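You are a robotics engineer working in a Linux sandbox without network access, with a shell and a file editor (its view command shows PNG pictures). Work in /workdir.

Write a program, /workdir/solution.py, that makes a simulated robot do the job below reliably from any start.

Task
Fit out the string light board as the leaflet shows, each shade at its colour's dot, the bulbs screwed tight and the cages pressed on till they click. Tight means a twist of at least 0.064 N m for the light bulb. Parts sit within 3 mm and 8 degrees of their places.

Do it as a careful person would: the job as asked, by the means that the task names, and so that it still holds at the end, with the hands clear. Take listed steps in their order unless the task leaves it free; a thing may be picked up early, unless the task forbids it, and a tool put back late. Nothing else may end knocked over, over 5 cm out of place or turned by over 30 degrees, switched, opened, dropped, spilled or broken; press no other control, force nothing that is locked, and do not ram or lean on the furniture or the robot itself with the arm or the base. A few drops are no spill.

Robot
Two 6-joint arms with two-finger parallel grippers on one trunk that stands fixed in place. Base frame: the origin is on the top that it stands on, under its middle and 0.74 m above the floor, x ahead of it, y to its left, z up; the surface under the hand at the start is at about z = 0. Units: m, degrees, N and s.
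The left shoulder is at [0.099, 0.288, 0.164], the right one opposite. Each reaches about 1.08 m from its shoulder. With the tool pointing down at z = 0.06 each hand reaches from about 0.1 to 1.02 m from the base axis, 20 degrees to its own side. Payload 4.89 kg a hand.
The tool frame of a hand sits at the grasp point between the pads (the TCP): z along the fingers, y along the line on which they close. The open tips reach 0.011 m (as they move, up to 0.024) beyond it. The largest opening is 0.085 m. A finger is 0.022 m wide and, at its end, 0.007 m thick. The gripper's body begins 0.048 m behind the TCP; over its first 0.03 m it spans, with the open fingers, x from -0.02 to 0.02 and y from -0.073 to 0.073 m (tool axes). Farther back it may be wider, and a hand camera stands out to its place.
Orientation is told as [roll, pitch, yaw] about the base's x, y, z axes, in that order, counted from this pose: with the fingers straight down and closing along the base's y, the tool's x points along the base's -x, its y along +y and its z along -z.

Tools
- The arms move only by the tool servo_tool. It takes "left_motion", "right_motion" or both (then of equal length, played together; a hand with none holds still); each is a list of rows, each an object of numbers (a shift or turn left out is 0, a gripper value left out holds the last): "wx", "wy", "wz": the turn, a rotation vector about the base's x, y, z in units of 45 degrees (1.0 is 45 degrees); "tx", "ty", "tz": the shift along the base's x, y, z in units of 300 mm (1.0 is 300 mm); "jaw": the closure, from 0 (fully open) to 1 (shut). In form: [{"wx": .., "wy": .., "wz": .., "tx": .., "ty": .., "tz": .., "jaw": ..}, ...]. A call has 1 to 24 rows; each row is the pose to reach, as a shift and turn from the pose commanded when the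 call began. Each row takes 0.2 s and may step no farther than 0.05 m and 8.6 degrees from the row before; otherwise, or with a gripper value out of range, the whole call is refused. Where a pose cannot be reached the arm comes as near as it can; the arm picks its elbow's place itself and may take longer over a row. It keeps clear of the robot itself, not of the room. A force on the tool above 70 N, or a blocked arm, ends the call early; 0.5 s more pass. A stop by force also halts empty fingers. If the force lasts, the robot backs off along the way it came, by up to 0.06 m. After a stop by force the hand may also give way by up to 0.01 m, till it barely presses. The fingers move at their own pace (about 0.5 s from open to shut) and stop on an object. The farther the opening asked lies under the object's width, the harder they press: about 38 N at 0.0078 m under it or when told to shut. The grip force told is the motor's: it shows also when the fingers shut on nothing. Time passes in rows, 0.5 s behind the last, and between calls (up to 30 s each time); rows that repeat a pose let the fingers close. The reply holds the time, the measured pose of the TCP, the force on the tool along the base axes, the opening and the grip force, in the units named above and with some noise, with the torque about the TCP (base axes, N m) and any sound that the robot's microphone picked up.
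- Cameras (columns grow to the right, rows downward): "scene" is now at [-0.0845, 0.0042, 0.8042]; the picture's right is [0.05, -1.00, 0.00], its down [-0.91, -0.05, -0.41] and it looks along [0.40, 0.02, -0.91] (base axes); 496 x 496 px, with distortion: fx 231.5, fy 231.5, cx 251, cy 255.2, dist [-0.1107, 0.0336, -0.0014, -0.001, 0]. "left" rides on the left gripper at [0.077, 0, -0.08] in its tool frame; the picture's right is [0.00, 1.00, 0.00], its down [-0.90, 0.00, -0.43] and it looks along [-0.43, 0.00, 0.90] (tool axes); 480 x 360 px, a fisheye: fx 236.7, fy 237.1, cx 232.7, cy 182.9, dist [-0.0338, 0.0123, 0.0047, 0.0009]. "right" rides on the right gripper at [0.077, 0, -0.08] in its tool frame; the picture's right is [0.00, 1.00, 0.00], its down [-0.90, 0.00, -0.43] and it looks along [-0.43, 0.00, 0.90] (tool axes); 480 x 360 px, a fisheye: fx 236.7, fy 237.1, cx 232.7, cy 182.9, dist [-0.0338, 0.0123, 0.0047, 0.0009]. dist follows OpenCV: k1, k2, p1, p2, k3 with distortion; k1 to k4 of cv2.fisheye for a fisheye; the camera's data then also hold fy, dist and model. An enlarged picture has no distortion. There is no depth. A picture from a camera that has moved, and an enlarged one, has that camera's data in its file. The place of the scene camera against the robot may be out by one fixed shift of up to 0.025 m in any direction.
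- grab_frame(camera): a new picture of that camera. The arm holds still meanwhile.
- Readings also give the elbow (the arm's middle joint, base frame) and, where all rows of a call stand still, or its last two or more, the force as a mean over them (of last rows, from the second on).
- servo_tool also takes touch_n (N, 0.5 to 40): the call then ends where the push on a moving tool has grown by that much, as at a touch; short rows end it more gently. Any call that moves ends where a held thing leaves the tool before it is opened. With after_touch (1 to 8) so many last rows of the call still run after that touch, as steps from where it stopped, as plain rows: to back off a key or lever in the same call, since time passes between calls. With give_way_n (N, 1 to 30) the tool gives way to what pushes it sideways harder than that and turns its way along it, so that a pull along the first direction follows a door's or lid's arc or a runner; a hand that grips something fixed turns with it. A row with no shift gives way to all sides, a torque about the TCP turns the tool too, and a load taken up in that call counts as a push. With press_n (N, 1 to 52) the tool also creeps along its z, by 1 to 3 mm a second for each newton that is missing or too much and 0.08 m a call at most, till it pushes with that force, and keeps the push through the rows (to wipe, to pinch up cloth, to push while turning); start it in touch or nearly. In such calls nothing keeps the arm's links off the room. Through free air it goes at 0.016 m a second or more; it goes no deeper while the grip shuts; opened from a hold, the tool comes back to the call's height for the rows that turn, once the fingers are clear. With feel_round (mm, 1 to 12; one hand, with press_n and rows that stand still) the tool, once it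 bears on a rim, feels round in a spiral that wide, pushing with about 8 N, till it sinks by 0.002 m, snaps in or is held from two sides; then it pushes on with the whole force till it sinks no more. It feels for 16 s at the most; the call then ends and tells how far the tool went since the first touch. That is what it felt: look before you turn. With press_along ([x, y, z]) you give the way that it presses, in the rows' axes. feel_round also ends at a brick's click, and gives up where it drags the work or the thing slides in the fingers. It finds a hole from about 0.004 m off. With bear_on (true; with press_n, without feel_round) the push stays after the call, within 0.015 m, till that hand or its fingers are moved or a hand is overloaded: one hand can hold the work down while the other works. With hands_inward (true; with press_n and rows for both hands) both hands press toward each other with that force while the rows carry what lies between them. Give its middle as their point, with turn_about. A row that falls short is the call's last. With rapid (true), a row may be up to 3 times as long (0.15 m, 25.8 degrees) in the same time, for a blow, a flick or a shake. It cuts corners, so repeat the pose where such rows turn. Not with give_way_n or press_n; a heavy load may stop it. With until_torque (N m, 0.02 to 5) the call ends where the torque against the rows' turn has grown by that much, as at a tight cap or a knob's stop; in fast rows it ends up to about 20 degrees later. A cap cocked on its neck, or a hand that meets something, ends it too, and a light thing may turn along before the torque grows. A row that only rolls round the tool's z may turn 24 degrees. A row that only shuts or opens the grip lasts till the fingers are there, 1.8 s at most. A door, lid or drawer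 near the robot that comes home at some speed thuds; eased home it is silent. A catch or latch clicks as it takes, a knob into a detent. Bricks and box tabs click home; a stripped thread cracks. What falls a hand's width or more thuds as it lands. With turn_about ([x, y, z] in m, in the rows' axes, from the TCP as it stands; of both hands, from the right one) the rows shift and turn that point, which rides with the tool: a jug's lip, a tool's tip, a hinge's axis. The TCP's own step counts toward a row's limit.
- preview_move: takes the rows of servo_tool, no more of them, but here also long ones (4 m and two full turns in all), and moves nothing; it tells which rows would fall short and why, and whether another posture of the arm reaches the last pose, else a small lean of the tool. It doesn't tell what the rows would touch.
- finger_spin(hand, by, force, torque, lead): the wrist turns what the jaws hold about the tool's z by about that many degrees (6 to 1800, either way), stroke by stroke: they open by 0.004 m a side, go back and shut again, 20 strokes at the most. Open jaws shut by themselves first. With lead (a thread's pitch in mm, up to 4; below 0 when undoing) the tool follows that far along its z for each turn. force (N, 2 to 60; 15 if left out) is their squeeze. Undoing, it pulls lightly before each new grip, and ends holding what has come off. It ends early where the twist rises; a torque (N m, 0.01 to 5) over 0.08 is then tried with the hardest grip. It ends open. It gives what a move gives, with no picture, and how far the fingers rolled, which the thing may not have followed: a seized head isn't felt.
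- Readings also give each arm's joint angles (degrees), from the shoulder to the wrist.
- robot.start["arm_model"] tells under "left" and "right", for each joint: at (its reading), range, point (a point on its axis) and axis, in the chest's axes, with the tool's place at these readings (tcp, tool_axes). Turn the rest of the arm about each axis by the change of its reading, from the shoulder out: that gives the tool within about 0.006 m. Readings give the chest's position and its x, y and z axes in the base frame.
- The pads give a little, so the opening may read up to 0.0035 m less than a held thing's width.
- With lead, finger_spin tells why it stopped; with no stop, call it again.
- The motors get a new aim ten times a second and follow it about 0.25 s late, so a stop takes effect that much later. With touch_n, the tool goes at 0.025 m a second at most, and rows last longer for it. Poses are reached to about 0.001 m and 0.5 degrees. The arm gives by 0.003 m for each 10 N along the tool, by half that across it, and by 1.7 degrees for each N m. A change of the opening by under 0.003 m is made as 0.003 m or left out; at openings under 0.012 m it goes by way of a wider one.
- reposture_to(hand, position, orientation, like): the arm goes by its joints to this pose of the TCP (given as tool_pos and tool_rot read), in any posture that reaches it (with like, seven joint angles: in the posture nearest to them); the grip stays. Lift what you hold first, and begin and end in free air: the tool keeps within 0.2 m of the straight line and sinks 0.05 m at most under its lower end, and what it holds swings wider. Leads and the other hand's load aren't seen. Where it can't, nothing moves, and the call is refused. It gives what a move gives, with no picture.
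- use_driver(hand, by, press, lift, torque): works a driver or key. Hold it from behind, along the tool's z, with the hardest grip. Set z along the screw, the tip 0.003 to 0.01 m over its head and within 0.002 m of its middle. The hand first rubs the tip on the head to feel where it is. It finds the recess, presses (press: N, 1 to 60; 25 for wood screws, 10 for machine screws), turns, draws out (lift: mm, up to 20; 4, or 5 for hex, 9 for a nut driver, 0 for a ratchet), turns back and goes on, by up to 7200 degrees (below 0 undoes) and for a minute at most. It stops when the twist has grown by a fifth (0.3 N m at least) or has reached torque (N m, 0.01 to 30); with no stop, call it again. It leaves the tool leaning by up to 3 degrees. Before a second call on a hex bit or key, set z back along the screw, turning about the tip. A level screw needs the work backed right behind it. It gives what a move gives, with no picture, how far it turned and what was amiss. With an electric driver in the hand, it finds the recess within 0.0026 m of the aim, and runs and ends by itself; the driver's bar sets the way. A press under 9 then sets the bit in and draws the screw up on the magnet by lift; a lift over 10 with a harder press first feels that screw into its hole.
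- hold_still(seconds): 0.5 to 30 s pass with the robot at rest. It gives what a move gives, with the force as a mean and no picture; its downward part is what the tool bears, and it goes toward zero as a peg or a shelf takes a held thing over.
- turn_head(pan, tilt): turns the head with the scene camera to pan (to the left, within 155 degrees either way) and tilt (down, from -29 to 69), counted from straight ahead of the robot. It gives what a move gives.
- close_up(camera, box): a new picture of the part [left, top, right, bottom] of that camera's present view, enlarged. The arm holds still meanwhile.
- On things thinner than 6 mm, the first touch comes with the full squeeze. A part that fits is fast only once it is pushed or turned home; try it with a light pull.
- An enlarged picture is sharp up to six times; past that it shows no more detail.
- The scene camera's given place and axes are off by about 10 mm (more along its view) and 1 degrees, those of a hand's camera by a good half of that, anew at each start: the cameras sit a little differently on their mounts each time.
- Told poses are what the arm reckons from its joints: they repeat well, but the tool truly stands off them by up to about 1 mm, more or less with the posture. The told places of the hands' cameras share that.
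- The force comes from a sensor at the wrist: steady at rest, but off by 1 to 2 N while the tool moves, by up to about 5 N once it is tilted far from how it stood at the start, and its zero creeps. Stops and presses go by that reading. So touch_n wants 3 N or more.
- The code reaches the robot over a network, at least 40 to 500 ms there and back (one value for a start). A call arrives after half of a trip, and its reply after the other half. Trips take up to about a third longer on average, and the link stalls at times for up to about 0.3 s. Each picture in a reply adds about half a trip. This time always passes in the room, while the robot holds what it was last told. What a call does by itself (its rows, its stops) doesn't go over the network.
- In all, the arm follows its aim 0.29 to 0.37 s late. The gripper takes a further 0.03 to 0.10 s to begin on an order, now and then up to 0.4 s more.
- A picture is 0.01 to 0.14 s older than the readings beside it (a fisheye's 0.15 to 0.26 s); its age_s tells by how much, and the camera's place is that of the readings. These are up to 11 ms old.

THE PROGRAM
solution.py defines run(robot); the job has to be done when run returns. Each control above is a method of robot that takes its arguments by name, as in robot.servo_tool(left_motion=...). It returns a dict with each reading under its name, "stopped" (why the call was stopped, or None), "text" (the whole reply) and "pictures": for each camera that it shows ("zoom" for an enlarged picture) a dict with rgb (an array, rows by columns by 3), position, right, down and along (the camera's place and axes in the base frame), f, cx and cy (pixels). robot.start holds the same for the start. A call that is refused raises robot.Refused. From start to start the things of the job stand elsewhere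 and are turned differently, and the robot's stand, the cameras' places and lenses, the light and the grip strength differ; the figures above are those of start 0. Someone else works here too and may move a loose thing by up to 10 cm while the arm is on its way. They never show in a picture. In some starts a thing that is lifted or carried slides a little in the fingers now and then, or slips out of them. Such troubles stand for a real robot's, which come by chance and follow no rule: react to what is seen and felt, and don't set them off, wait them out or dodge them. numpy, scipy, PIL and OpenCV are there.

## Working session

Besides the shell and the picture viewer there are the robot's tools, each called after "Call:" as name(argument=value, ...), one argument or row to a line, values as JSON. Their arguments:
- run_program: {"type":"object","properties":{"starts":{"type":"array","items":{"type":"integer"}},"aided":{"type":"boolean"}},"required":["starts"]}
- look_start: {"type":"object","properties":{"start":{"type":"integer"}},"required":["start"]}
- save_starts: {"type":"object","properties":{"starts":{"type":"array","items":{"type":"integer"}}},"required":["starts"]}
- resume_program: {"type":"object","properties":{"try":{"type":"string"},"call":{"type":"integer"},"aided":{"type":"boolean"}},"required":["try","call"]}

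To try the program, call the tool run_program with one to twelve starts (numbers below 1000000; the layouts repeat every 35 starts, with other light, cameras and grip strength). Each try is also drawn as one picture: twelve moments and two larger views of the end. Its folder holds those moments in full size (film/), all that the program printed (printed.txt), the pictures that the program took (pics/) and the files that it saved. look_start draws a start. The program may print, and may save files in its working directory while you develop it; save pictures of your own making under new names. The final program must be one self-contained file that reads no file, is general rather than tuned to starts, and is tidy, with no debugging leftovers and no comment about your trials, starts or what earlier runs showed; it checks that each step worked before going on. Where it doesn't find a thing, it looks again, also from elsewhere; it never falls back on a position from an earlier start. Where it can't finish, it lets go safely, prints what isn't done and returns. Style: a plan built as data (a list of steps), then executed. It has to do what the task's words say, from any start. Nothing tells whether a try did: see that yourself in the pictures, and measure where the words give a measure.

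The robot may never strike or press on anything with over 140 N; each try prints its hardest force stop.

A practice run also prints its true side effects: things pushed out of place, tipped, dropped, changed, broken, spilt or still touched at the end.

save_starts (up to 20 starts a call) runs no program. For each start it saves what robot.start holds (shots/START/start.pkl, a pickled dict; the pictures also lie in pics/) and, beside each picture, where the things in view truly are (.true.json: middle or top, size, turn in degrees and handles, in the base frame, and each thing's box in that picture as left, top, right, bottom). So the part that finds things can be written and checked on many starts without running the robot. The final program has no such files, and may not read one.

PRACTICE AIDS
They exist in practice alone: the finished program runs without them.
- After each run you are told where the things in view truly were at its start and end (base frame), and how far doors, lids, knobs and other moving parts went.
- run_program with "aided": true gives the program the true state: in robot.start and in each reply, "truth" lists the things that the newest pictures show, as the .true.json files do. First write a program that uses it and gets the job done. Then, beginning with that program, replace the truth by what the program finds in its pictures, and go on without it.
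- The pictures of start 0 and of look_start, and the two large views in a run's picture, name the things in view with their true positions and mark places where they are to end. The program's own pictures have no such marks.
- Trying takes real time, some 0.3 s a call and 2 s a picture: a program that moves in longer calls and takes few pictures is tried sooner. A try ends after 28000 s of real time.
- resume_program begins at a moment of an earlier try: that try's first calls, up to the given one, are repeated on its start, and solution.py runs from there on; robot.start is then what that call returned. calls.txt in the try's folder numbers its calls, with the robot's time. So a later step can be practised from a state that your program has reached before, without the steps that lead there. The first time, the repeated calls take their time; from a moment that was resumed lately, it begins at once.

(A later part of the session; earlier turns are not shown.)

```bash
cd /workdir && ls runs | tail -15 && wc -l src/* && python3 tools/stats.py 032 | tail -40
```

```text
030_start39
030_start40
031_start14
032_start70
032_start72
032_start76
032_start77
032_start78
032_start79
032_start80
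032_start81
032_start83
032_start85
032_start86
032_start88
  104 src/a_base.py
  149 src/b_arm.py
  263 src/c_view.py
  312 src/d_find.py
  218 src/e_rig.py
  276 src/f_bench.py
  497 src/g_job.py
 1819 total
start70 hooks 3 feel {} Fmax 6 tight@380 tw [0.32, 0.107, 0.113, 0.103, 0.1] {'snap': 5} drift {}
start72 hooks 2 feel {'bulb': 1} Fmax 10 bulb@576 tw [0.097, 0.103, 0.107, 0.15, 0.097] {'snap': 5} drift {'bulb': (4, 5)}
start76 hooks 4 feel {} Fmax 6 bulb@526 tw [0.387, 0.11, 0.11, 0.113] {'snap': 4} drift {}
start77 hooks 2 feel {'shade': 1, 'bulb': 1} Fmax 12 bulb@578 tw [0.1, 0.123, 0.113, 0.36, 0.093] {'snap': 5} drift {'bulb': (6, 6), 'tight': (6, -1)}
start78 hooks 3 feel {'bulb': 2} Fmax 7 bulb@279 tw [0.1, 0.24, 0.1, 0.103, 0.11] {'snap': 5} drift {'bulb': (-7, -6), 'tight': (-5, -2)}
start79 hooks 3 feel {} Fmax 5 bulb@492 tw [0.117, 0.097, 0.11, 0.117, 0.1] {'snap': 5} drift {'ring': (3, 1)}
start80 hooks 3 feel {} Fmax 6 tight@553 tw [0.107, 0.113, 0.283, 0.473, 0.11] {'snap': 5} drift {'tight': (-3, 0)}
start81 hooks 3 feel {'bulb': 1} Fmax 7 tight@319 tw [0.113, 0.103, 0.097, 0.103, 0.317] {'snap': 5} drift {'tight': (-3, -1), 'cage': (2, 10)}
start83 hooks 2 feel {'bulb': 1} Fmax 7 tight@560 tw [0.103, 0.103, 0.163, 0.133, 0.207] {'snap': 5} drift {}
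start85 hooks 2 feel {} Fmax 8 tight@465 tw [0.11, 0.097, 0.113, 0.11, 0.103] {'snap': 5} drift {'bulb': (3, 2)}
start86 hooks 2 feel {} Fmax 6 tight@522 tw [0.417, 0.103, 0.11, 0.19, 0.097] {'snap': 5} drift {}
start88 hooks 2 feel {} Fmax 7 tight@539 tw [0.113, 0.123, 0.2, 0.103, 0.103] {'snap': 5} drift {'bulb': (2, 3)}
```

```bash
cd /workdir && cat src/a_base.py src/b_arm.py
```

```text
"""Fits out the string light board: rings, shades, bulbs and cages, in the leaflet's order.

Everything is found with the two hand cameras, which are first calibrated on the board's dots.
Each part is looked at before it is taken, once more in the fingers over its socket, and again
when it has been let go. A part that lies on its side is passed to the other hand, which takes it
from its top. Poses are 4 x 4 matrices in the base frame; lengths are in metres.
"""
import re
from collections import namedtuple
from contextlib import suppress
from dataclasses import dataclass

import cv2
import numpy as np
from scipy.optimize import least_squares
from scipy.spatial.transform import Rotation

COLOURS = ("red", "yellow", "green", "blue", "pink")
UP = np.array([0.0, 0.0, 1.0])


class Setback(Exception):
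    """A move or a step did not work out; the step may be tried again."""


# ---------------------------------------------------------------- poses

def unit(v):
    v = np.asarray(v, float)
    return v / np.maximum(np.linalg.norm(v, axis=-1, keepdims=True), 1e-12)


def dot(a, b):
    return np.sum(a * b, axis=-1)


def heading(degrees):
    return np.array([np.cos(np.radians(degrees)), np.sin(np.radians(degrees)), 0.0])


def angle_between(a, b):
    return np.degrees(np.arccos(np.clip(dot(unit(a), unit(b)), -1, 1)))


def shift(x=0.0, y=0.0, z=0.0):
    pose = np.eye(4)
    pose[:3, 3] = x, y, z
    return pose


def turn(x=0.0, y=0.0, z=0.0):
    """The rotation whose rotation vector is given in degrees."""
    pose = np.eye(4)
    pose[:3, :3] = cv2.Rodrigues(np.radians([x, y, z]))[0]
    return pose


def frame(origin, z, x=None):
    """The pose with this origin and z axis whose x axis is nearest to x."""
    z = unit(z)
    if x is None:
        x = np.eye(3)[0 if abs(z[0]) < 0.9 else 1]
    x = unit(x - dot(x, z) * z)
    pose = np.eye(4)
    pose[:3] = np.column_stack([x, np.cross(z, x), z, origin])
    return pose


def inverse(pose):
    back = np.eye(4)
    back[:3, :3] = pose[:3, :3].T
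    back[:3, 3] = -pose[:3, 3] @ pose[:3, :3]
    return back


def carry(pose, points):
    """Points of a pose's own frame in the frame around it; pose may be a stack of poses."""
    return points @ np.swapaxes(pose[..., :3, :3], -1, -2) + (pose[:3, 3] if pose.ndim == 2 else pose[:, None, :3, 3])


def turn_between(a, b):
    """The rotation vector, in degrees and base axes, that leads from pose a to pose b."""
    return np.degrees(Rotation.from_matrix(b[..., :3, :3] @ np.swapaxes(a[..., :3, :3], -1, -2)).as_rotvec())


def blend(a, b, share):
    pose = turn(*turn_between(a, b) * share) @ a
    pose[:3, 3] = a[:3, 3] + share * (b[:3, 3] - a[:3, 3])
    return pose


def near(a, b, metres, degrees):
    return np.linalg.norm(a[:3, 3] - b[:3, 3]) < metres and np.linalg.norm(turn_between(a, b)) < degrees


def raised(pose, height):
    return shift(z=max(0.0, height - pose[2, 3])) @ pose


def hand_pose(position, yaw=0.0, tilt=0.0):
    """Fingers down; at yaw 0 the camera is on the robot's side, and a tilt lifts it over the fingers."""
    return shift(*position) @ turn(z=yaw) @ turn(y=180 + tilt)


# ---------------------------------------------------------------- the robot's body and its surroundings

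Solid = namedtuple("Solid", "pose half radius")    # a box of half sizes, grown sideways by a radius

JOINT_LOW = np.array([-160, -88, 8, -58, 25, -168])
JOINT_HIGH = np.array([160, 105, 163, 265, 155, 168])
TIGHTEST_ELBOW = 156
ARM_FEET = [Solid(shift(0.06, y, 0.1), (0, 0, 0.1), 0.085) for y in (0.42, -0.42)]
HEAD_POST = [
    Solid(shift(0, 0, 0.04), (0, 0, 0.04), 0.046),
    Solid(shift(0.01, 0, 0.09), (0.064, 0.028, 0.012), 0),
    Solid(frame((-0.06, 0, 0.45), (-0.19, 0, 1)), (0, 0, 0.36), 0.022),
]


def distances(points, solids):
    """How far each point is from the nearest of the solids; below zero inside one."""
    nearest = np.full(points.shape[:-1], 1.0)
    for pose, half, radius in solids:
        over = np.abs((points - pose[:3, 3]) @ pose[:3, :3]) - half
        x, y, z = over[..., 0], over[..., 1], over[..., 2]
        side = np.hypot(np.maximum(x, 0), np.maximum(y, 0)) + np.minimum(np.maximum(x, y), 0) - radius
        gap = np.hypot(np.maximum(side, 0), np.maximum(z, 0)) + np.minimum(np.maximum(side, z), 0)
        nearest = np.minimum(nearest, gap)
    return nearest


def gap_to(balls, solids):
    """For each set of balls (rows of x, y, z, radius), the smallest gap to any of the solids."""
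    return (distances(balls[..., :3], solids) - balls[..., 3]).min(axis=-1)


def gap_between(balls, others):
    """For each set of balls, the smallest gap to any of the other balls."""
    a, b = balls[..., :3], others[..., :3]
    apart = np.sqrt(np.abs(dot(a, a)[..., :, None] + dot(b, b)[..., None, :] - 2 * a @ np.swapaxes(b, -1, -2)))
    return (apart - balls[..., :, None, 3] - others[..., None, :, 3]).min(axis=(-1, -2))


def moved_balls(poses, balls):
    centres = carry(poses, balls[:, :3])
    return np.concatenate([centres, np.broadcast_to(balls[:, 3:], centres.shape[:-1] + (1,))], axis=-1)


def tip_reach(opening):
    """How far the finger tips stand beyond the TCP at an opening."""
    return float(np.interp(opening, (0, 0.017, 0.033, 0.043, 0.051, 0.058, 0.068, 0.085),
                           (0.024, 0.0241, 0.0232, 0.0221, 0.0208, 0.0193, 0.0166, 0.011)))


def finger_balls(opening):
    tip, inner = tip_reach(opening), opening / 2
    one = [(x, inner + 0.0038, tip - back, 0.0038) for x in (-0.0075, 0, 0.0075) for back in (0.0038, 0.012)]
    one += [(x, inner + 0.006, tip - back, 0.006) for x in (-0.0055, 0.0055) for back in (0.022, 0.033)]
    one += [(x, inner + out, tip - back, 0.010)
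            for x in (-0.009, 0.009) for out, back in ((0.01, 0.047), (0.022, 0.052))]
    one += [(0, (inner + 0.076) / 2, (tip - 0.137) / 2, 0.017), (0, 0.054, -0.085, 0.019)]
    return np.array([(x, side * y, z, r) for side in (-1, 1) for x, y, z, r in one])


PALM_BALLS = np.array(
    [(0, y, -0.069, 0.021) for y in (-0.022, 0, 0.022)]
    + [(0, 0, z, 0.041) for z in (-0.115, -0.145, -0.175, -0.205)]
    + [(0.079, 0, -0.095, 0.026), (0.05, 0, -0.11, 0.022)])


def gripper_balls(opening):
    return np.concatenate([finger_balls(opening), PALM_BALLS])


class Arm:
    """One arm's kinematics, worked out as for the left one and mirrored for the right."""

    LINKS = ((0, 1, 3, 0.075), (1, 2, 3, 0.06), (2, 3, 10, 0.052), (3, 4, 3, 0.058),
             (4, 5, 10, 0.041), (5, 6, 3, 0.043), (6, 7, 3, 0.043))
    NEAR_BASE = 16    # so many of the balls make up the foot, the shoulder and the upper arm

    def __init__(self, side):
        self.side = side
        self.mirror = np.array([1.0, side, 1.0])
        self.base = np.array([0.06, 0.42, 0.164])

    def wrist(self, position, z):
        """The wrist's centre, the arm plane's axes and the fifth joint's axis, all mirrored to the left."""
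        centre = position - 0.242 * z
        out = centre - self.base
        span = np.maximum(np.hypot(out[..., 0], out[..., 1]), 1e-6)
        bearing = np.arctan2(out[..., 1], out[..., 0]) + np.arcsin(np.minimum(0.134 / span, 1))
        ahead = np.stack([np.cos(bearing), np.sin(bearing), 0 * bearing], axis=-1)
        across = np.cross(UP, ahead)
        return centre, span, bearing, ahead, across, unit(np.cross(z, across))

    def posture(self, poses):
        """For tool poses: the six joint angles, whether the arm can take them, and the arm's balls."""
        x, z, position = (poses[:, :3, k] * self.mirror for k in (0, 2, 3))
        centre, span, bearing, ahead, across, axis = self.wrist(position, z)
        crook = centre - 0.1 * axis
        reach, rise = dot(crook - self.base, ahead), crook[:, 2] - self.base[2]
        bend = np.arccos(np.clip((reach ** 2 + rise ** 2 - 0.425 ** 2 - 0.392 ** 2) / (2 * 0.425 * 0.392), -1, 1))
        lean = np.arctan2(reach, rise) - np.arctan2(0.392 * np.sin(bend), 0.425 + 0.392 * np.cos(bend))
        pitch = np.arctan2(-axis[:, 2], dot(axis, ahead))
        joints = np.degrees(np.column_stack([
            -bearing, lean, bend, lean + bend - pitch, np.arccos(np.clip(-dot(z, across), -1, 1)),
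            np.arctan2(dot(x, np.cross(z, axis)), -dot(x, axis))]))
        able = ((joints > JOINT_LOW) & (joints < JOINT_HIGH)).all(axis=1) & (span > 0.16) & (reach > 0.03)
        shoulder = self.base - 0.138 * across
        elbow = shoulder + 0.425 * (np.sin(lean)[:, None] * ahead + np.cos(lean)[:, None] * UP)
        ends = [self.base * (1, 1, 0) + 0 * ahead, self.base + 0 * ahead, shoulder, elbow, elbow + 0.131 * across,
                crook + 0.127 * across, crook, centre]
        ends = np.array(ends) * self.mirror
        balls = [np.column_stack([ends[a] + (ends[b] - ends[a]) * k / count, np.full(len(poses), radius)])
                 for a, b, count, radius in self.LINKS for k in range(1, count + 1)]
        return joints, able, np.stack(balls, axis=1)

    def roll(self, pose):
        return self.posture(pose[None])[0][0, 5]

    def clockwise_room(self, pose):
        """How many degrees the wrist can still turn a screw in."""
        return JOINT_HIGH[5] - 4 + self.side * self.roll(pose)

    def sided(self, pose):
        """A pose given for the left hand, as it is for this one."""
        flip = np.diag([*self.mirror, 1])
        return flip @ pose @ flip

    def leg(self, start, goal, swing=False):
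        """Close-set poses from start to goal, straight or swinging round the arm's base."""
        rolls = np.radians([self.roll(start), self.roll(goal)])
        a, b = start[:3, 3] * self.mirror, goal[:3, 3] * self.mirror
        count = 2 + int(max(np.linalg.norm(b - a) / 0.006, angle_between(start[:3, 2], goal[:3, 2]) / 2,
                            np.degrees(abs(rolls[1] - rolls[0])) / 3))
        share = np.linspace(0, 1, count)[:, None]
        position = a + share * (b - a)
        if swing:
            first, last = (complex(*(p - self.base)[:2]) for p in (a, b))
            around = (abs(first) + share * (abs(last) - abs(first))) * np.exp(
                1j * (np.angle(first) + share * (np.angle(last) - np.angle(first))))
            position[:, :2] = self.base[:2] + np.column_stack([around.real, around.imag])
        z = unit(start[:3, 2] + share * (goal[:3, 2] - start[:3, 2])) * self.mirror
        axis = self.wrist(position, z)[-1]
        roll = rolls[0] + share * (rolls[1] - rolls[0])
        x = -np.cos(roll) * axis + np.sin(roll) * np.cross(z, axis)
        x, z, position = x * self.mirror, z * self.mirror, position * self.mirror
        poses = np.tile(np.eye(4), (count, 1, 1))
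        poses[:, :3] = np.stack([x, np.cross(z, x), z, position], axis=-1)
        return poses
```

```bash
cd /workdir && cat src/c_view.py src/d_find.py
```

```text
# ---------------------------------------------------------------- cameras and colours

HUES = {"orange": (17, 7, 0.22), "red": (1, 8, 0.22), "yellow": (47, 7, 0.25), "green": (130, 40, 0.13),
        "blue": (219, 20, 0.2), "pink": (334, 16, 0.12), "wood": (33, 8, 0.22)}    # hue, spread, least saturation


def ramp(value, low, high):
    return np.clip((value - low) / (high - low), 0, 1)


def likeness(colour, rgb):
    """How much each pixel, given as a multiple of the table's grey, looks like the colour: 0 to 1."""
    hsv = cv2.cvtColor(rgb.reshape(-1, 1, 3).astype(np.float32), cv2.COLOR_RGB2HSV).reshape(rgb.shape)
    hue, saturation, value = hsv[..., 0], hsv[..., 1], hsv[..., 2]
    if colour in HUES:
        middle, spread, least = HUES[colour]
        off = (hue - middle + 180) % 360 - 180
        return np.exp(-(off / spread) ** 4 / 2) * ramp(saturation, 0.6 * least, 1.4 * least) * ramp(value, 0.12, 0.22)
    warmth = (np.minimum(rgb[..., 0], rgb[..., 1]) - rgb[..., 2]) / np.maximum(value, 0.05)
    if colour == "black":
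        return ramp(value, 0.62, 0.36) * ramp(saturation * value, 0.16, 0.08)
    if colour in ("cream", "shaded cream"):
        bright = ramp(value + 3 * warmth, 0.85, 1.2) if colour == "cream" else ramp(value, 0.25, 0.4)
        return ramp(warmth, 0.025, 0.06) * ramp(saturation, 0.36, 0.26) * bright
    if colour == "white":
        return ramp(warmth, 0.06, 0.03) * ramp(saturation, 0.2, 0.1) * ramp(value, 1.05, 1.3)
    if colour == "metal":
        return ramp(saturation, 0.3, 0.2)
    return np.maximum.reduce([ramp(saturation, 0.12, 0.24), ramp(value, 0.58, 0.42), ramp(value, 1.1, 1.26)])


def told_pose(picture):
    return frame(picture["position"], picture["along"], np.asarray(picture["right"], float))


def project(picture, local):
    """Pixel positions of points given in the camera's frame."""
    radius = np.maximum(np.hypot(local[..., 0], local[..., 1]), 1e-9)
    if picture.get("model") == "fisheye":
        angle = np.arctan2(radius, local[..., 2])
        scale = angle * np.polyval([*picture["dist"][::-1], 1], angle ** 2) / radius
    else:
        scale = 1 / np.maximum(local[..., 2], 1e-4)
    return (picture["cx"] + picture["f"] * scale * local[..., 0],
            picture["cy"] + picture.get("fy", picture["f"]) * scale * local[..., 1])


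class Camera:
    """A hand camera: its lens, its told place on the hand and the correction found for that place."""

    def __init__(self, picture, tool):
        self.lens = picture
        self.mount = inverse(tool) @ told_pose(picture)
        self.correction = np.eye(4)
        self.greys = []    # the table's colour in each whole view so far

    def box_around(self, tool, points):
        """The square part of the picture that shows the points."""
        pixels = np.array(project(self.lens, carry(inverse(tool @ self.mount @ self.correction), points)))
        rows, columns = self.lens["rgb"].shape[:2]
        half = min(np.ptp(pixels, axis=1).max() + 16, rows) / 2
        u, v = np.clip((pixels.min(axis=1) + pixels.max(axis=1)) / 2, half, (columns - half, rows - half))
        return [int(u - half), int(v - half), int(u + half), int(v + half)]


class View:
    """One picture, with its colours scaled by the table's grey and with the robot's body (balls) as a mask."""

    def __init__(self, picture, camera, tool, blockers):
        self.picture, self.camera, self.tool, self.blockers = picture, camera, tool, blockers
        self.told = told_pose(picture)
        self.rgb = cv2.GaussianBlur(picture["rgb"].astype(np.float32), (0, 0), 0.7)
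        table = grid((0.26, 0), (0.28, 0.8), 0.012, 0)
        grey = self.colours(table)[self.sees(table)]
        grey = grey[(grey.min(axis=1) > 0.78 * grey.max(axis=1)) & (grey.min(axis=1) > 60)]
        grey = np.median(grey, axis=0) if len(grey) > 10 else np.median(camera.greys or [(150, 150, 150)], axis=0)
        if picture.get("model") == "fisheye":
            camera.greys.append(grey)
        usual = np.median(camera.greys, axis=0)
        self.rgb /= usual * np.clip(grey.mean() / usual.mean(), 0.8, 1.2)

    @property
    def pose(self):
        return self.told @ self.camera.correction

    @property
    def origin(self):
        return self.pose[:3, 3]

    def pixel_size(self, points):
        return np.linalg.norm(points - self.origin, axis=-1) / self.picture["f"]

    def colours(self, points):
        """The picture's colours at a two-dimensional array of points."""
        u, v = project(self.picture, carry(inverse(self.pose), points))
        return cv2.remap(self.rgb, u.astype(np.float32), v.astype(np.float32), cv2.INTER_LINEAR)

    def sees(self, points):
        """Which points lie in the picture and aren't hidden by the robot."""
        local = carry(inverse(self.pose), points)
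        u, v = project(self.picture, local)
        rows, columns = self.rgb.shape[:2]
        depth = np.linalg.norm(local, axis=-1)
        seen = (u > 3) & (u < columns - 4) & (v > 3) & (v < rows - 4) & (local[..., 2] > 0.56 * depth)
        rays = (local[seen] / depth[seen][:, None]).astype(np.float32)
        centres = carry(inverse(self.pose), self.blockers[:, :3])
        spans, radii = np.linalg.norm(centres, axis=1), self.blockers[:, 3] + 0.0012
        ahead = (spans > radii + 0.012) & (centres[:, 2] > 0)
        along = rays @ centres[ahead].T.astype(np.float32)
        grazing = np.sqrt(spans[ahead] ** 2 - radii[ahead] ** 2)
        seen[seen] = ~((along > grazing) & (along < depth[seen][:, None] + 0.3 * radii[ahead])).any(axis=1)
        return seen


def grid(centre, half, pixel, height):
    """Points on a level plane; rows run along y and columns along x."""
    steps = np.round(np.broadcast_to(half, 2) / pixel).astype(int)
    x, y = np.meshgrid(*(centre[k] + pixel * np.arange(-steps[k], steps[k] + 1) for k in (0, 1)))
    return np.stack([x, y, np.full(x.shape, height)], axis=-1)


# ---------------------------------------------------------------- shapes

def circle(radius, z, count=24, centre=(0, 0)):
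    angles = np.linspace(0, 2 * np.pi, count, endpoint=False)
    return np.column_stack([radius * np.cos(angles), radius * np.sin(angles), 0 * angles]) + (*centre, z)


def box_corners(x, y, z):
    return np.array([(a, b, c) for a in x for b in y for c in z], float)


# A patch of one colour in a thing's silhouette: the hull of some points, less what shows through all the holes.
Blot = namedtuple("Blot", "colour weight points holes", defaults=((),))


class Shape:
    """A round part. Each of its pieces is a colour with rows of height, inner and outer radius in millimetres.

    plain: the share of its outline that must lie on edges of a close picture for it to count as seen.
    squash: the share of its width along y that the outline has.
    """

    def __init__(self, kind, pieces, plain=0.5, squash=1.0):
        self.kind, self.plain, self.scale = kind, plain, np.array([1, squash, 1])
        rows = np.concatenate([rows for _, rows in pieces])
        middle = (rows[:, 0].min() + rows[:, 0].max()) / 2
        self.pieces = [(colour, (np.array(rows, float) - (middle, 0, 0)) / 1000) for colour, rows in pieces]
        self.half_length = (rows[:, 0].max() - middle) / 1000
        self.radius = rows[:, 2].max() / 1000
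        self.size = np.hypot(self.half_length, self.radius)
        self.flat = self.half_length < self.radius
        self.colour = pieces[-1][0]
        self.blots = self.make_blots()
        self.balls = self.make_balls()
        self.cover = np.array([(0, 0, k * max(self.half_length - 0.6 * self.radius, 0), 1.15 * self.radius)
                               for k in ((0,) if self.flat else (-1, 0, 1))])

    def make_blots(self):
        def hull(colour):
            return np.concatenate([circle(r, z) for tint, rows in self.pieces if tint == colour for z, _, r in rows])
        if self.flat:
            return [Blot(self.colour, 1, hull(self.colour), [circle(r, z) for z, r, _ in self.pieces[0][1]])]
        if any(colour == "white" for colour, _ in self.pieces):
            return [Blot(self.colour, 0.75, hull(self.colour)), Blot("white", 0.25, hull("white"))]
        return [Blot(self.colour, 1, hull(self.colour))]

    def make_balls(self):
        radius = self.half_length if self.flat else 0.008
        heights = np.linspace(radius - self.half_length, self.half_length - radius, 1 if self.flat else 5)
        rows = np.concatenate([rows for _, rows in self.pieces])
        rings = [circle(max(np.interp(z, rows[:, 0], rows[:, 2]) - radius, 0), z, 10) for z in heights]
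        return np.column_stack([np.concatenate(rings), np.full(10 * len(rings), radius)])

    def contains(self, points):
        radius, z = np.hypot(points[..., 0], points[..., 1]), points[..., 2]
        inside = np.zeros(z.shape, bool)
        for heights, inner, outer in (rows.T for _, rows in self.pieces):
            inside |= (radius >= np.interp(z, heights, inner)) & (radius < np.interp(z, heights, outer, 0, 0))
        return inside

    def outline(self, eye):
        """Points of the silhouette seen from the eye, their outward normals and colours, in the part's frame."""
        points, tangents, outward, colours, eye = [], [], [], [], eye / self.scale
        bearing, distance = np.arctan2(eye[1], eye[0]), max(np.hypot(eye[0], eye[1]), 1e-6)
        for colour, rows in self.pieces:
            before = len(points)
            for column, sign in ((2, 1), (1, -1)):
                for k, (z, r) in enumerate(rows[:, [0, column]]):
                    if r == 0:
                        continue
                    spokes = circle(1, 0, 12 + int(r / 0.0006))
                    end = (k == len(rows) - 1) - (k == 0)
                    points += list(spokes * r + z * UP)
                    tangents += list(np.cross(UP, spokes))
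                    outward += list(sign * spokes + end * UP)
                    if end > 0 or sign < 0 or rows[k + 1, 0] - z < 0.003:
                        continue
                    rise, flare = rows[k + 1, 0] - z, rows[k + 1, column] - r
                    cosine = (r + flare / rise * (eye[2] - z)) / distance
                    for side in (-1, 1) if abs(cosine) < 1 else ():
                        spoke = heading(np.degrees(bearing + side * np.arccos(cosine)))
                        for share in np.arange(0.0012, rise, 0.0024) / rise:
                            points.append(spoke * (r + share * flare) + (z + share * rise) * UP)
                            tangents.append(spoke * flare + rise * UP)
                            outward.append(spoke)
            colours += [colour] * (len(points) - before)
        points = np.array(points)
        rays = unit(points - eye)
        normals = unit(np.cross(tangents, rays))
        normals *= np.sign(dot(normals, np.array(outward)))[:, None]
        depths = np.linspace(-self.size, self.size, 90) - dot(points, rays)[:, None]
        passing = (points + 0.00008 * normals)[:, None] + depths[..., None] * rays[:, None]
        free = ~self.contains(passing).any(axis=1)
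        return points[free] * self.scale, unit(normals[free] / self.scale), np.array(colours)[free]

    def solid(self, pose):
        return Solid(pose, (0, 0, self.half_length), self.radius)


RING_PIECES = [("orange", [(0, 13.2, 18), (1.4, 11.8, 18), (6.6, 11.8, 18), (8, 13.2, 18)])]
SHADE_ROWS = [(0, 13, 29), (1.2, 11.8, 29), (3, 11.8, 29), (3.01, 26.5, 29), (17, 26.5, 29)]
BULB_FOOT = [("metal", [(0, 0, 3.5), (4, 0, 6.5), (19, 0, 6.5)]), ("white", [(19, 0, 14.5), (29, 0, 14.5)])]
GLOBE_ROWS = [(29, 0, 14.5), (37, 0, 17.7), (43, 0, 18.55), (66.5, 0, 18.55), (71, 0, 16.9), (74, 0, 12)]
RING = Shape("ring", RING_PIECES)
SHADES = {colour: Shape("shade", [(colour, SHADE_ROWS)]) for colour in COLOURS}
BULB = Shape("bulb", BULB_FOOT + [("cream", GLOBE_ROWS)], plain=0.6)
CAGE = Shape("cage", [("black", [(0, 22.4, 25.4), (15.5, 22.4, 25.4)]),
                      ("black", [(39.5, 22.4, 25.4), (56, 22.4, 25.4)]),
                      ("black", [(73, 0, 12.6), (76, 0, 12.6)])], plain=0.3)
LOOK_IN_FINGERS = {RING: Shape("ring", RING_PIECES, squash=0.63),
                   BULB: Shape("bulb", BULB_FOOT + [("shaded cream", GLOBE_ROWS)], plain=0.35)}

# The board's frame lies on the table under its middle socket; x points away from the dots, y to the red one.
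SOCKET_Y = 0.078 * np.arange(2, -3, -1)
DOT_X, DOT_Z, DOT_RADIUS = -0.0297, 0.0205, 0.0085
PLANK = Solid(shift(-0.001, -0.014, 0.010), (0.040, 0.230, 0.010), 0)
SWITCH_BOX = Solid(shift(0, -0.215, 0.030), (0.027, 0.017, 0.012), 0)
SOCKETS = [Solid(shift(0, y, 0.02), (0, 0, height), radius)
           for y in SOCKET_Y for height, radius in ((0.025, 0.016), (0.041, 0.0114))]
SOCKET_COVER = np.array([(0, y, z, 0.02) for y in SOCKET_Y for z in (0.028, 0.048)])
BOARD_BLOTS = [Blot("wood", 0.4, box_corners((-0.041, 0.039), (-0.244, 0.216), (0.02,)))] + [
    Blot(colour, 0.12, circle(DOT_RADIUS, DOT_Z, 12, (DOT_X, y))) for colour, y in zip(COLOURS, SOCKET_Y)]

TABLE = Solid(shift(0.4, 0, -0.05), (0.6, 2, 0.05), 0)
TRAY = Solid(shift(z=0.013), (0.025, 0.145, 0.013), 0)
TRAY_BLOTS = [Blot("wood", 1, box_corners((-0.025, 0.025), (-0.145, 0.145), (0, 0.026)))]

# The leaflet's frame lies under the middle of its lower edge; the sheet leans back along x, before the wall.
LEAFLET_TO_WALL, NEAREST_WALL = 0.19, 0.66
LEAFLET = [Solid(turn(y=20) @ shift(0.01, 0, 0.15), (0.01, 0.212, 0.155), 0),
           Solid(shift(0.13, 0, 0.1), (0.07, 0.212, 0.1), 0)]
LEAFLET_BLOTS = [Blot("anything", 1, carry(turn(y=20), box_corners((0,), (-0.21, 0.21), (0.004, 0.14))))]


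def wall_at(x):
    return Solid(shift(x + 0.5), (0.5, 2, 2), 0)


def placed(pose, solids):
    return [solid._replace(pose=pose @ solid.pose) for solid in solids]


# ---------------------------------------------------------------- finding things

TABLE_CENTRE, TABLE_HALF = (0.33, 0.0), (0.34, 0.72)
COLOURLESS = ("metal", "white")    # any edge passes for theirs, so they count less in telling a part


def shadow(points, eye, height):
    """Where the rays from the eye through the points meet a level plane."""
    drop = np.maximum(eye[2] - points[:, 2:], 0.02)
    return eye[:2] + (points[:, :2] - eye[:2]) * (eye[2] - height) / drop


def stencil(blot, pose, eye, height, half, pixel):
    """A blot's silhouette on the plane around the pose: positive inside, negative on a band around it."""
    steps = np.round(np.asarray(half) / pixel).astype(int)

    def fill(points):
        corners = (shadow(carry(pose, points), eye, height) - pose[:2, 3]) / pixel + steps
        mask = np.zeros(2 * steps[::-1] + 1, np.uint8)
        return cv2.fillConvexPoly(mask, cv2.convexHull(np.round(16 * corners).astype(np.int32)), 1, shift=4)

    inside = fill(blot.points)
    around = cv2.dilate(inside, cv2.getStructuringElement(cv2.MORPH_ELLIPSE, (7, 7)))
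    if blot.holes:
        inside -= np.minimum.reduce([inside] + [fill(hole) for hole in blot.holes])
    around -= inside
    return (blot.weight * (inside / max(inside.sum(), 1) - around / max(around.sum(), 1))).astype(np.float32)


def match(views, blots, poses, reach, half, pixel):
    """Shifts each pose over the table by up to the reach; gives the best shift of each as (score, pose), best first."""
    centre, height = poses[0][:2, 3], np.mean(carry(poses[0], blots[0].points)[:, 2].clip(0, 0.04))
    half = np.round(np.broadcast_to(half, 2) / pixel) * pixel
    reach = np.round(np.broadcast_to(reach, 2) / pixel) * pixel
    points = grid(centre, half + reach, pixel, height)
    scores, weights = [0.0] * len(poses), [0.0] * len(poses)
    for view in views:
        seen, rgb = view.sees(points).astype(np.float32), view.colours(points)
        for blot in blots:
            like = likeness(blot.colour, rgb).astype(np.float32)
            if blot.colour == "black":    # a cage's windows count as part of it
                like = (like + cv2.morphologyEx(like, cv2.MORPH_CLOSE, np.ones((7, 7)))) / 2
            evidence = (like - 0.5) * seen
            for k, pose in enumerate(poses):
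                mask = stencil(blot, pose, view.origin, height, half, pixel)
                scores[k] = scores[k] + cv2.matchTemplate(evidence, mask, cv2.TM_CCORR)
                weights[k] = weights[k] + (cv2.matchTemplate(seen, np.abs(mask), cv2.TM_CCORR) / 2
                                           if seen.min() == 0 else blot.weight)
    found = []
    for pose, score, weight in zip(poses, scores, weights):
        _, best, _, at = cv2.minMaxLoc((score / np.maximum(weight, 0.8 + 0.3 * (len(views) - 1))).astype(np.float32))
        found.append((best, shift(*(np.array(at) * pixel - reach)) @ pose))
    return sorted(found, key=lambda item: -item[0])


def find_flat(views, blots, half, centre=TABLE_CENTRE, reach=(0.3, 0.45), pixel=0.004):
    """The best place of the board, the tray or the leaflet, which all stand across the table."""
    poses = [shift(*centre) @ turn(z=yaw) for yaw in range(-24, 25, 4)]
    pose = match(views, blots, poses, reach, half, pixel)[0][1]
    return match(views, blots, [pose @ turn(z=yaw) for yaw in np.arange(-3, 3.1)], 0.012, half, pixel * 0.6)[0]


def edge_offsets(view, points, normals, colours, reach):
    """How far outside each point, along its normal, a patch of its colour ends; and how plain that edge is."""
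    pixel = view.pixel_size(points)[:, None]
    count = int(2 * max(reach / np.median(pixel), 2)) + 6
    offsets = np.arange(-count, count + 1) * pixel / 2
    rgb = view.colours(points[:, None] + offsets[..., None] * normals[:, None])
    like = np.zeros(offsets.shape)
    for colour in set(colours):
        like[colours == colour] = likeness(colour, rgb[colours == colour])
    change = np.linalg.norm(rgb[:, 8:-4] - rgb[:, 4:-8], axis=-1)
    inside, outside = np.maximum(like[:, :-12], like[:, 2:-10]), np.minimum(like[:, 12:], like[:, 10:-2])
    plain = np.where(np.isin(colours, COLOURLESS)[:, None], 0.3, np.clip(inside - outside, 0, 1) + 0.1 * inside)
    offsets = offsets[:, 6:-6]
    strength = change * plain * np.exp(-0.5 * (offsets / np.maximum(reach, 2 * pixel)) ** 2)
    rows, peak = np.arange(len(points)), strength.argmax(axis=1)
    near = np.abs(np.arange(offsets.shape[1]) - peak[:, None]) <= 3
    top = np.maximum(change - 0.75 * change[rows, peak][:, None], 0) * near + 1e-9 * near
    return dot(top, offsets) / top.sum(axis=1), np.minimum(change[rows, peak] * plain[rows, peak] / 0.06, 1)


def robust_step(jacobian, offsets, weights, scale, prior_rows, prior_offsets):
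    """The least-squares step that heeds the prior and gives little weight to offsets far beyond the scale."""
    step = np.zeros(jacobian.shape[1])
    for _ in range(6):
        trust = weights / (1 + ((offsets - jacobian @ step) / scale) ** 2) ** 2 / (3 * scale) ** 2
        step = np.linalg.solve((jacobian.T * trust) @ jacobian + prior_rows.T @ prior_rows,
                               (jacobian.T * trust) @ offsets + prior_rows.T @ prior_offsets)
    return step


def nudged(pose, step):
    """The pose shifted, and turned about its own origin, by a step in base axes."""
    moved = turn(*np.degrees(step[3:6])) @ pose
    moved[:3, 3] = pose[:3, 3] + step[:3]
    return moved


def fit(views, outline, pose, spread, axes=np.eye(3), reach=0.005):
    """Moves a pose till its outline lies on the edges in the views; gives it with the share of edges found.

    spread: how far it may shift along (m) and turn about (degrees) each of the axes.
    """
    first, support = pose, 0.0
    prior = np.kron(np.eye(2), axes.T) / np.r_[spread[:3], np.radians(spread[3:])][:, None]
    for share in (1, 0.7, 0.45, 0.3, 0.2, 0.2):
        rows = []
        for view in views:
            points, normals, colours = outline(carry(inverse(pose), view.origin))
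            points, normals = carry(pose, points), normals @ pose[:3, :3].T
            seen = view.sees(points)
            if seen.sum() > 5:
                points, normals = points[seen], normals[seen]
                rows.append(np.column_stack([
                    normals, np.cross(points - pose[:3, 3], normals),
                    *edge_offsets(view, points, normals, colours[seen], share * reach),
                    view.pixel_size(points), np.where(np.isin(colours[seen], COLOURLESS), 0.3, 1)]))
        if not rows:
            return first, 0.0
        rows = np.concatenate(rows)
        scale = np.maximum(0.5 * share * reach, 0.6 * rows[:, 8])
        so_far = np.r_[pose[:3, 3] - first[:3, 3], np.radians(turn_between(first, pose))]
        step = robust_step(rows[:, :6], rows[:, 6], rows[:, 7], scale, prior, -prior @ so_far)
        close = np.abs(rows[:, 6] - rows[:, :6] @ step) < np.maximum(0.0007, rows[:, 8])
        pose, support = nudged(pose, step), np.sum(rows[:, 7] * rows[:, 9] * close) / max(rows[:, 9].sum(), 30)
    return pose, support


def by_support(fitted):
    return fitted[1]


def best_fit(views, shape, guesses, spread, axes=np.eye(3)):
    """The fit of a part that finds the most edges, from the guesses tried in turn till one is beyond doubt."""
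    best = guesses[0], 0.0
    for guess in guesses:
        best = max(best, fit(views, shape.outline, guess, spread, axes), key=by_support)
        if best[1] > min(1.7 * shape.plain, 0.85):
            break
    return best


def dot_outline(eye):
    """The rims of the board's five dots."""
    spokes = np.tile(circle(1, 0, 28), (5, 1))
    points = np.repeat([(DOT_X, y, DOT_Z) for y in SOCKET_Y], 28, axis=0) + DOT_RADIUS * spokes
    normals = unit(np.cross(np.cross(UP, spokes), points - eye))
    return points, normals * np.sign(dot(normals, spokes))[:, None], np.repeat(COLOURS, 28)


def tray_outline(eye):
    """The edges of the tray between a face that looks to the eye and one that doesn't."""
    half, middle, edges = np.array(TRAY.half), TRAY.pose[:3, 3], []
    for along, a, b in (np.roll(np.eye(3), k, axis=0) for k in range(3)):
        for one, two in ((a, b), (a, -b), (-a, b), (-a, -b)):
            centre = middle + half * (one + two)
            if dot(eye - centre, one) * dot(eye - centre, two) < 0:
                edges += [(centre + k * along, along, one + two) for k in np.arange(-half @ along, half @ along, 0.002)]
    points, tangents, outward = np.swapaxes(edges, 0, 1)
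    normals = unit(np.cross(tangents, points - eye))
    return points, normals * np.sign(dot(normals, outward))[:, None], np.full(len(points), "wood")


def fit_board(views, pose, reach=0.005):
    level = frame((*pose[:2, 3], 0), UP, pose[:3, 0])
    return fit(views, dot_outline, level, (0.02, 0.02, 0.0003, 0.01, 0.01, 5), reach=reach)


def fit_tray(views, pose, reach):
    """The tray's pose as the views show it, if they show enough of it."""
    seen, support = fit(views, tray_outline, pose, (reach, reach, 0.0001, 0.01, 0.01, 2), reach=reach)
    return seen if support > 0.4 else pose


def calibrate(views, boards):
    """Corrects a camera's place on its hand from views of the board, each with a rough pose of the board in it.

    Gives the board's pose and the share of the dots' edges that agree with it.
    """
    camera, board = views[0].camera, boards[0]
    sightings = [dot_sightings(view, fit_board([view], rough)[0]) for view, rough in zip(views, boards)]

    def errors(step):
        camera.correction = nudged(np.eye(4), step[:6])
        pose = nudged(board, np.r_[step[6:8], 0, 0, 0, step[8]])
        off = [dot(carry(inverse(view.pose) @ pose, rims), planes) for view, (rims, planes) in zip(views, sightings)]
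        return np.concatenate(off + [step[:6] * (0.02, 0.02, 0.02, 0.01, 0.01, 0.01)])

    step = least_squares(errors, np.zeros(9), x_scale=0.01, loss="soft_l1", f_scale=0.001).x
    step = least_squares(errors, step, x_scale=0.01, loss="cauchy", f_scale=0.0003).x
    agreed = np.sum(np.abs(errors(step)) < 0.0007) / max(len(errors(step)), 200)
    return nudged(board, np.r_[step[6:8], 0, 0, 0, step[8]]), agreed


def dot_sightings(view, board):
    """The rim points of the dots that the view shows plainly, each with the camera-frame plane it was seen in."""
    back = inverse(view.pose)
    rims, normals, colours = dot_outline(carry(inverse(board), view.origin))
    points, normals = carry(board, rims), normals @ board[:3, :3].T
    offsets, weights = edge_offsets(view, points, normals, colours, 0.002)
    good = view.sees(points) & (weights > 0.5)
    good &= np.repeat(good.reshape(5, -1).mean(axis=1) > 0.6, len(good) // 5)
    rays = unit(carry(back, points + offsets[:, None] * normals))
    normals = normals @ back[:3, :3].T
    return rims[good], unit(normals - dot(normals, rays)[:, None] * rays)[good]


def resting_poses(shape, centre, anyhow=False):
    """The ways a part usually rests at a place on the table; with anyhow, also on top of things and leaning."""
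    def lying(tilt, height, step=15):
        return [frame((*centre[:2], height), (turn(z=yaw) @ turn(y=tilt))[:3, 2]) for yaw in range(0, 360, step)]

    upright = shape.half_length + (0.007 if shape is BULB else 0)
    poses = [shift(*centre[:2], upright)] + ([] if shape.flat else lying(90, shape.radius))
    if shape is BULB or anyhow:
        poses += lying(45, (shape.half_length + shape.radius * (0.3 if shape is BULB else 1)) * 0.7, 30)
    if anyhow:
        poses += [shift(*centre[:2], shape.half_length + 0.02)] + lying(90, shape.radius + 0.015, 30)
        poses += [frame((*centre[:2], shape.half_length), -UP)]
    return poses


def match_resting(views, shape, centre, anyhow, reach):
    return match(views, shape.blots, resting_poses(shape, centre, anyhow), reach, 1.6 * shape.size + 0.012, 0.002)


def locate(view, shape, pose):
    """The exact pose of a part that is about at this pose, or None if the view doesn't show it there."""
    reach, spread = 0.02 if shape.flat else 0.032, (0.008, 0.008, 0.004, 12, 12, 12)
    for anyhow in (False, True):
        likely = [guess for _, guess in match_resting([view], shape, pose[:3, 3], anyhow, reach)]
        found, support = best_fit([view], shape, [pose] + likely[:4 if anyhow else 2], spread)
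        end_for_end = [guess for guess in likely if dot(guess[:3, 2], found[:3, 2]) < -0.9]
        if end_for_end:
            found, support = max((found, support), best_fit([view], shape, end_for_end[:2], spread), key=by_support)
        if support > shape.plain:
            return settled(view, shape, found)
    return None


def settled(view, shape, pose):
    """A pose that is nearly one of rest on the table is fitted again as just that."""
    if shape is RING and pose[2, 2] < 0:
        pose = pose @ turn(x=180)
    standing = resting_poses(shape, pose[:3, 3])[0]
    for rest in (standing, frame((*pose[:2, 3], shape.radius), pose[:3, 2] * (1, 1, 0))):
        if abs(rest[2, 3] - pose[2, 3]) < 0.0035 and angle_between(rest[:3, 2], pose[:3, 2]) < 7:
            return fit([view], shape.outline, rest, (0.005, 0.005, 0.0001, 0.1, 0.1, 8), reach=0.003)[0]
    return pose


def high_side(view, middle):
    """The heading of the high side of a ring that hangs cocked about this pose."""
    guesses = [middle @ turn(z=high) @ shift(-0.0035) @ turn(y=-31) for high in range(0, 360, 30)]
    pose, _ = max((fit([view], RING.outline, guess, (0.001, 0.001, 0.001, 4, 4, 4)) for guess in guesses),
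                  key=by_support)
    return np.degrees(np.arctan2(-pose[1, 2], -pose[0, 2]))


def best_views(views, point, count=3):
    """The views that look most steeply at the point and see all round it."""
    around = point + circle(0.025, 0, 8)
    useful = [view for view in views if view.sees(around).sum() >= 6]
    return sorted(useful, key=lambda view: angle_between(view.origin - point, UP))[:count]


def plan_map(views, colour, points, steepness=6):
    """The likeness to a colour on a grid, as a mean over the views that see each point, the steep ones foremost."""
    total, weight = 0.0, 1e-6
    for view in views:
        steep = unit(view.origin - points)[..., 2] ** steepness * view.sees(points)
        total, weight = total + steep * likeness(colour, view.colours(points)), weight + steep
    return (total / weight).astype(np.float32)


def find_parts(views, shape, ignore, anyhow):
    """The poses that parts of a shape may have as (score, pose); none inside the solids to be ignored."""
    pixel = 0.003
    points = grid(TABLE_CENTRE, TABLE_HALF, pixel, 0.8 * shape.half_length)
    width = int(1.7 * shape.radius / pixel) | 1
    blobs = cv2.blur(plan_map(views, shape.colour, points), (width, width))
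    blobs[distances(points, ignore) < 0] = 0
    found = []
    for _ in range(30):
        _, best, _, (column, row) = cv2.minMaxLoc(blobs)
        if best < (0.12 if shape is RING else 0.25):
            break
        seed = points[row, column]
        cv2.circle(blobs, (column, row), int((shape.radius + 0.008) / pixel), 0, -1)
        steep = best_views(views, seed)
        if steep:
            found += match_resting(steep, shape, seed, anyhow, 0.024)
    return [(score, pose) for score, pose in found if score > 0.15 and distances(pose[:3, 3], ignore) > 0]


def find_clutter(views, known):
    """Boxes round whatever else stands on the table."""
    pixel, height = 0.004, 0.07
    points = grid(TABLE_CENTRE, TABLE_HALF, pixel, 0.008)
    like = plan_map(views, "anything", points, 2)
    glare = np.minimum(cv2.morphologyEx(like, cv2.MORPH_OPEN, np.ones((13, 13))), 0.5)
    taken = (like > 0.5 + 0.7 * glare) & (distances(points, known) > 0.02)
    taken = cv2.morphologyEx(taken.astype(np.uint8), cv2.MORPH_OPEN, np.ones((3, 3)))
    boxes = []
    for contour in cv2.findContours(taken, cv2.RETR_EXTERNAL, cv2.CHAIN_APPROX_SIMPLE)[0]:
        middle, size, yaw = cv2.minAreaRect(contour)
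        pose = shift(*(points[0, 0, :2] + pixel * np.array(middle)), height / 2) @ turn(z=yaw)
        boxes.append(Solid(pose, (*(pixel * np.array(size) / 2), height / 2), pixel))
    return boxes
```

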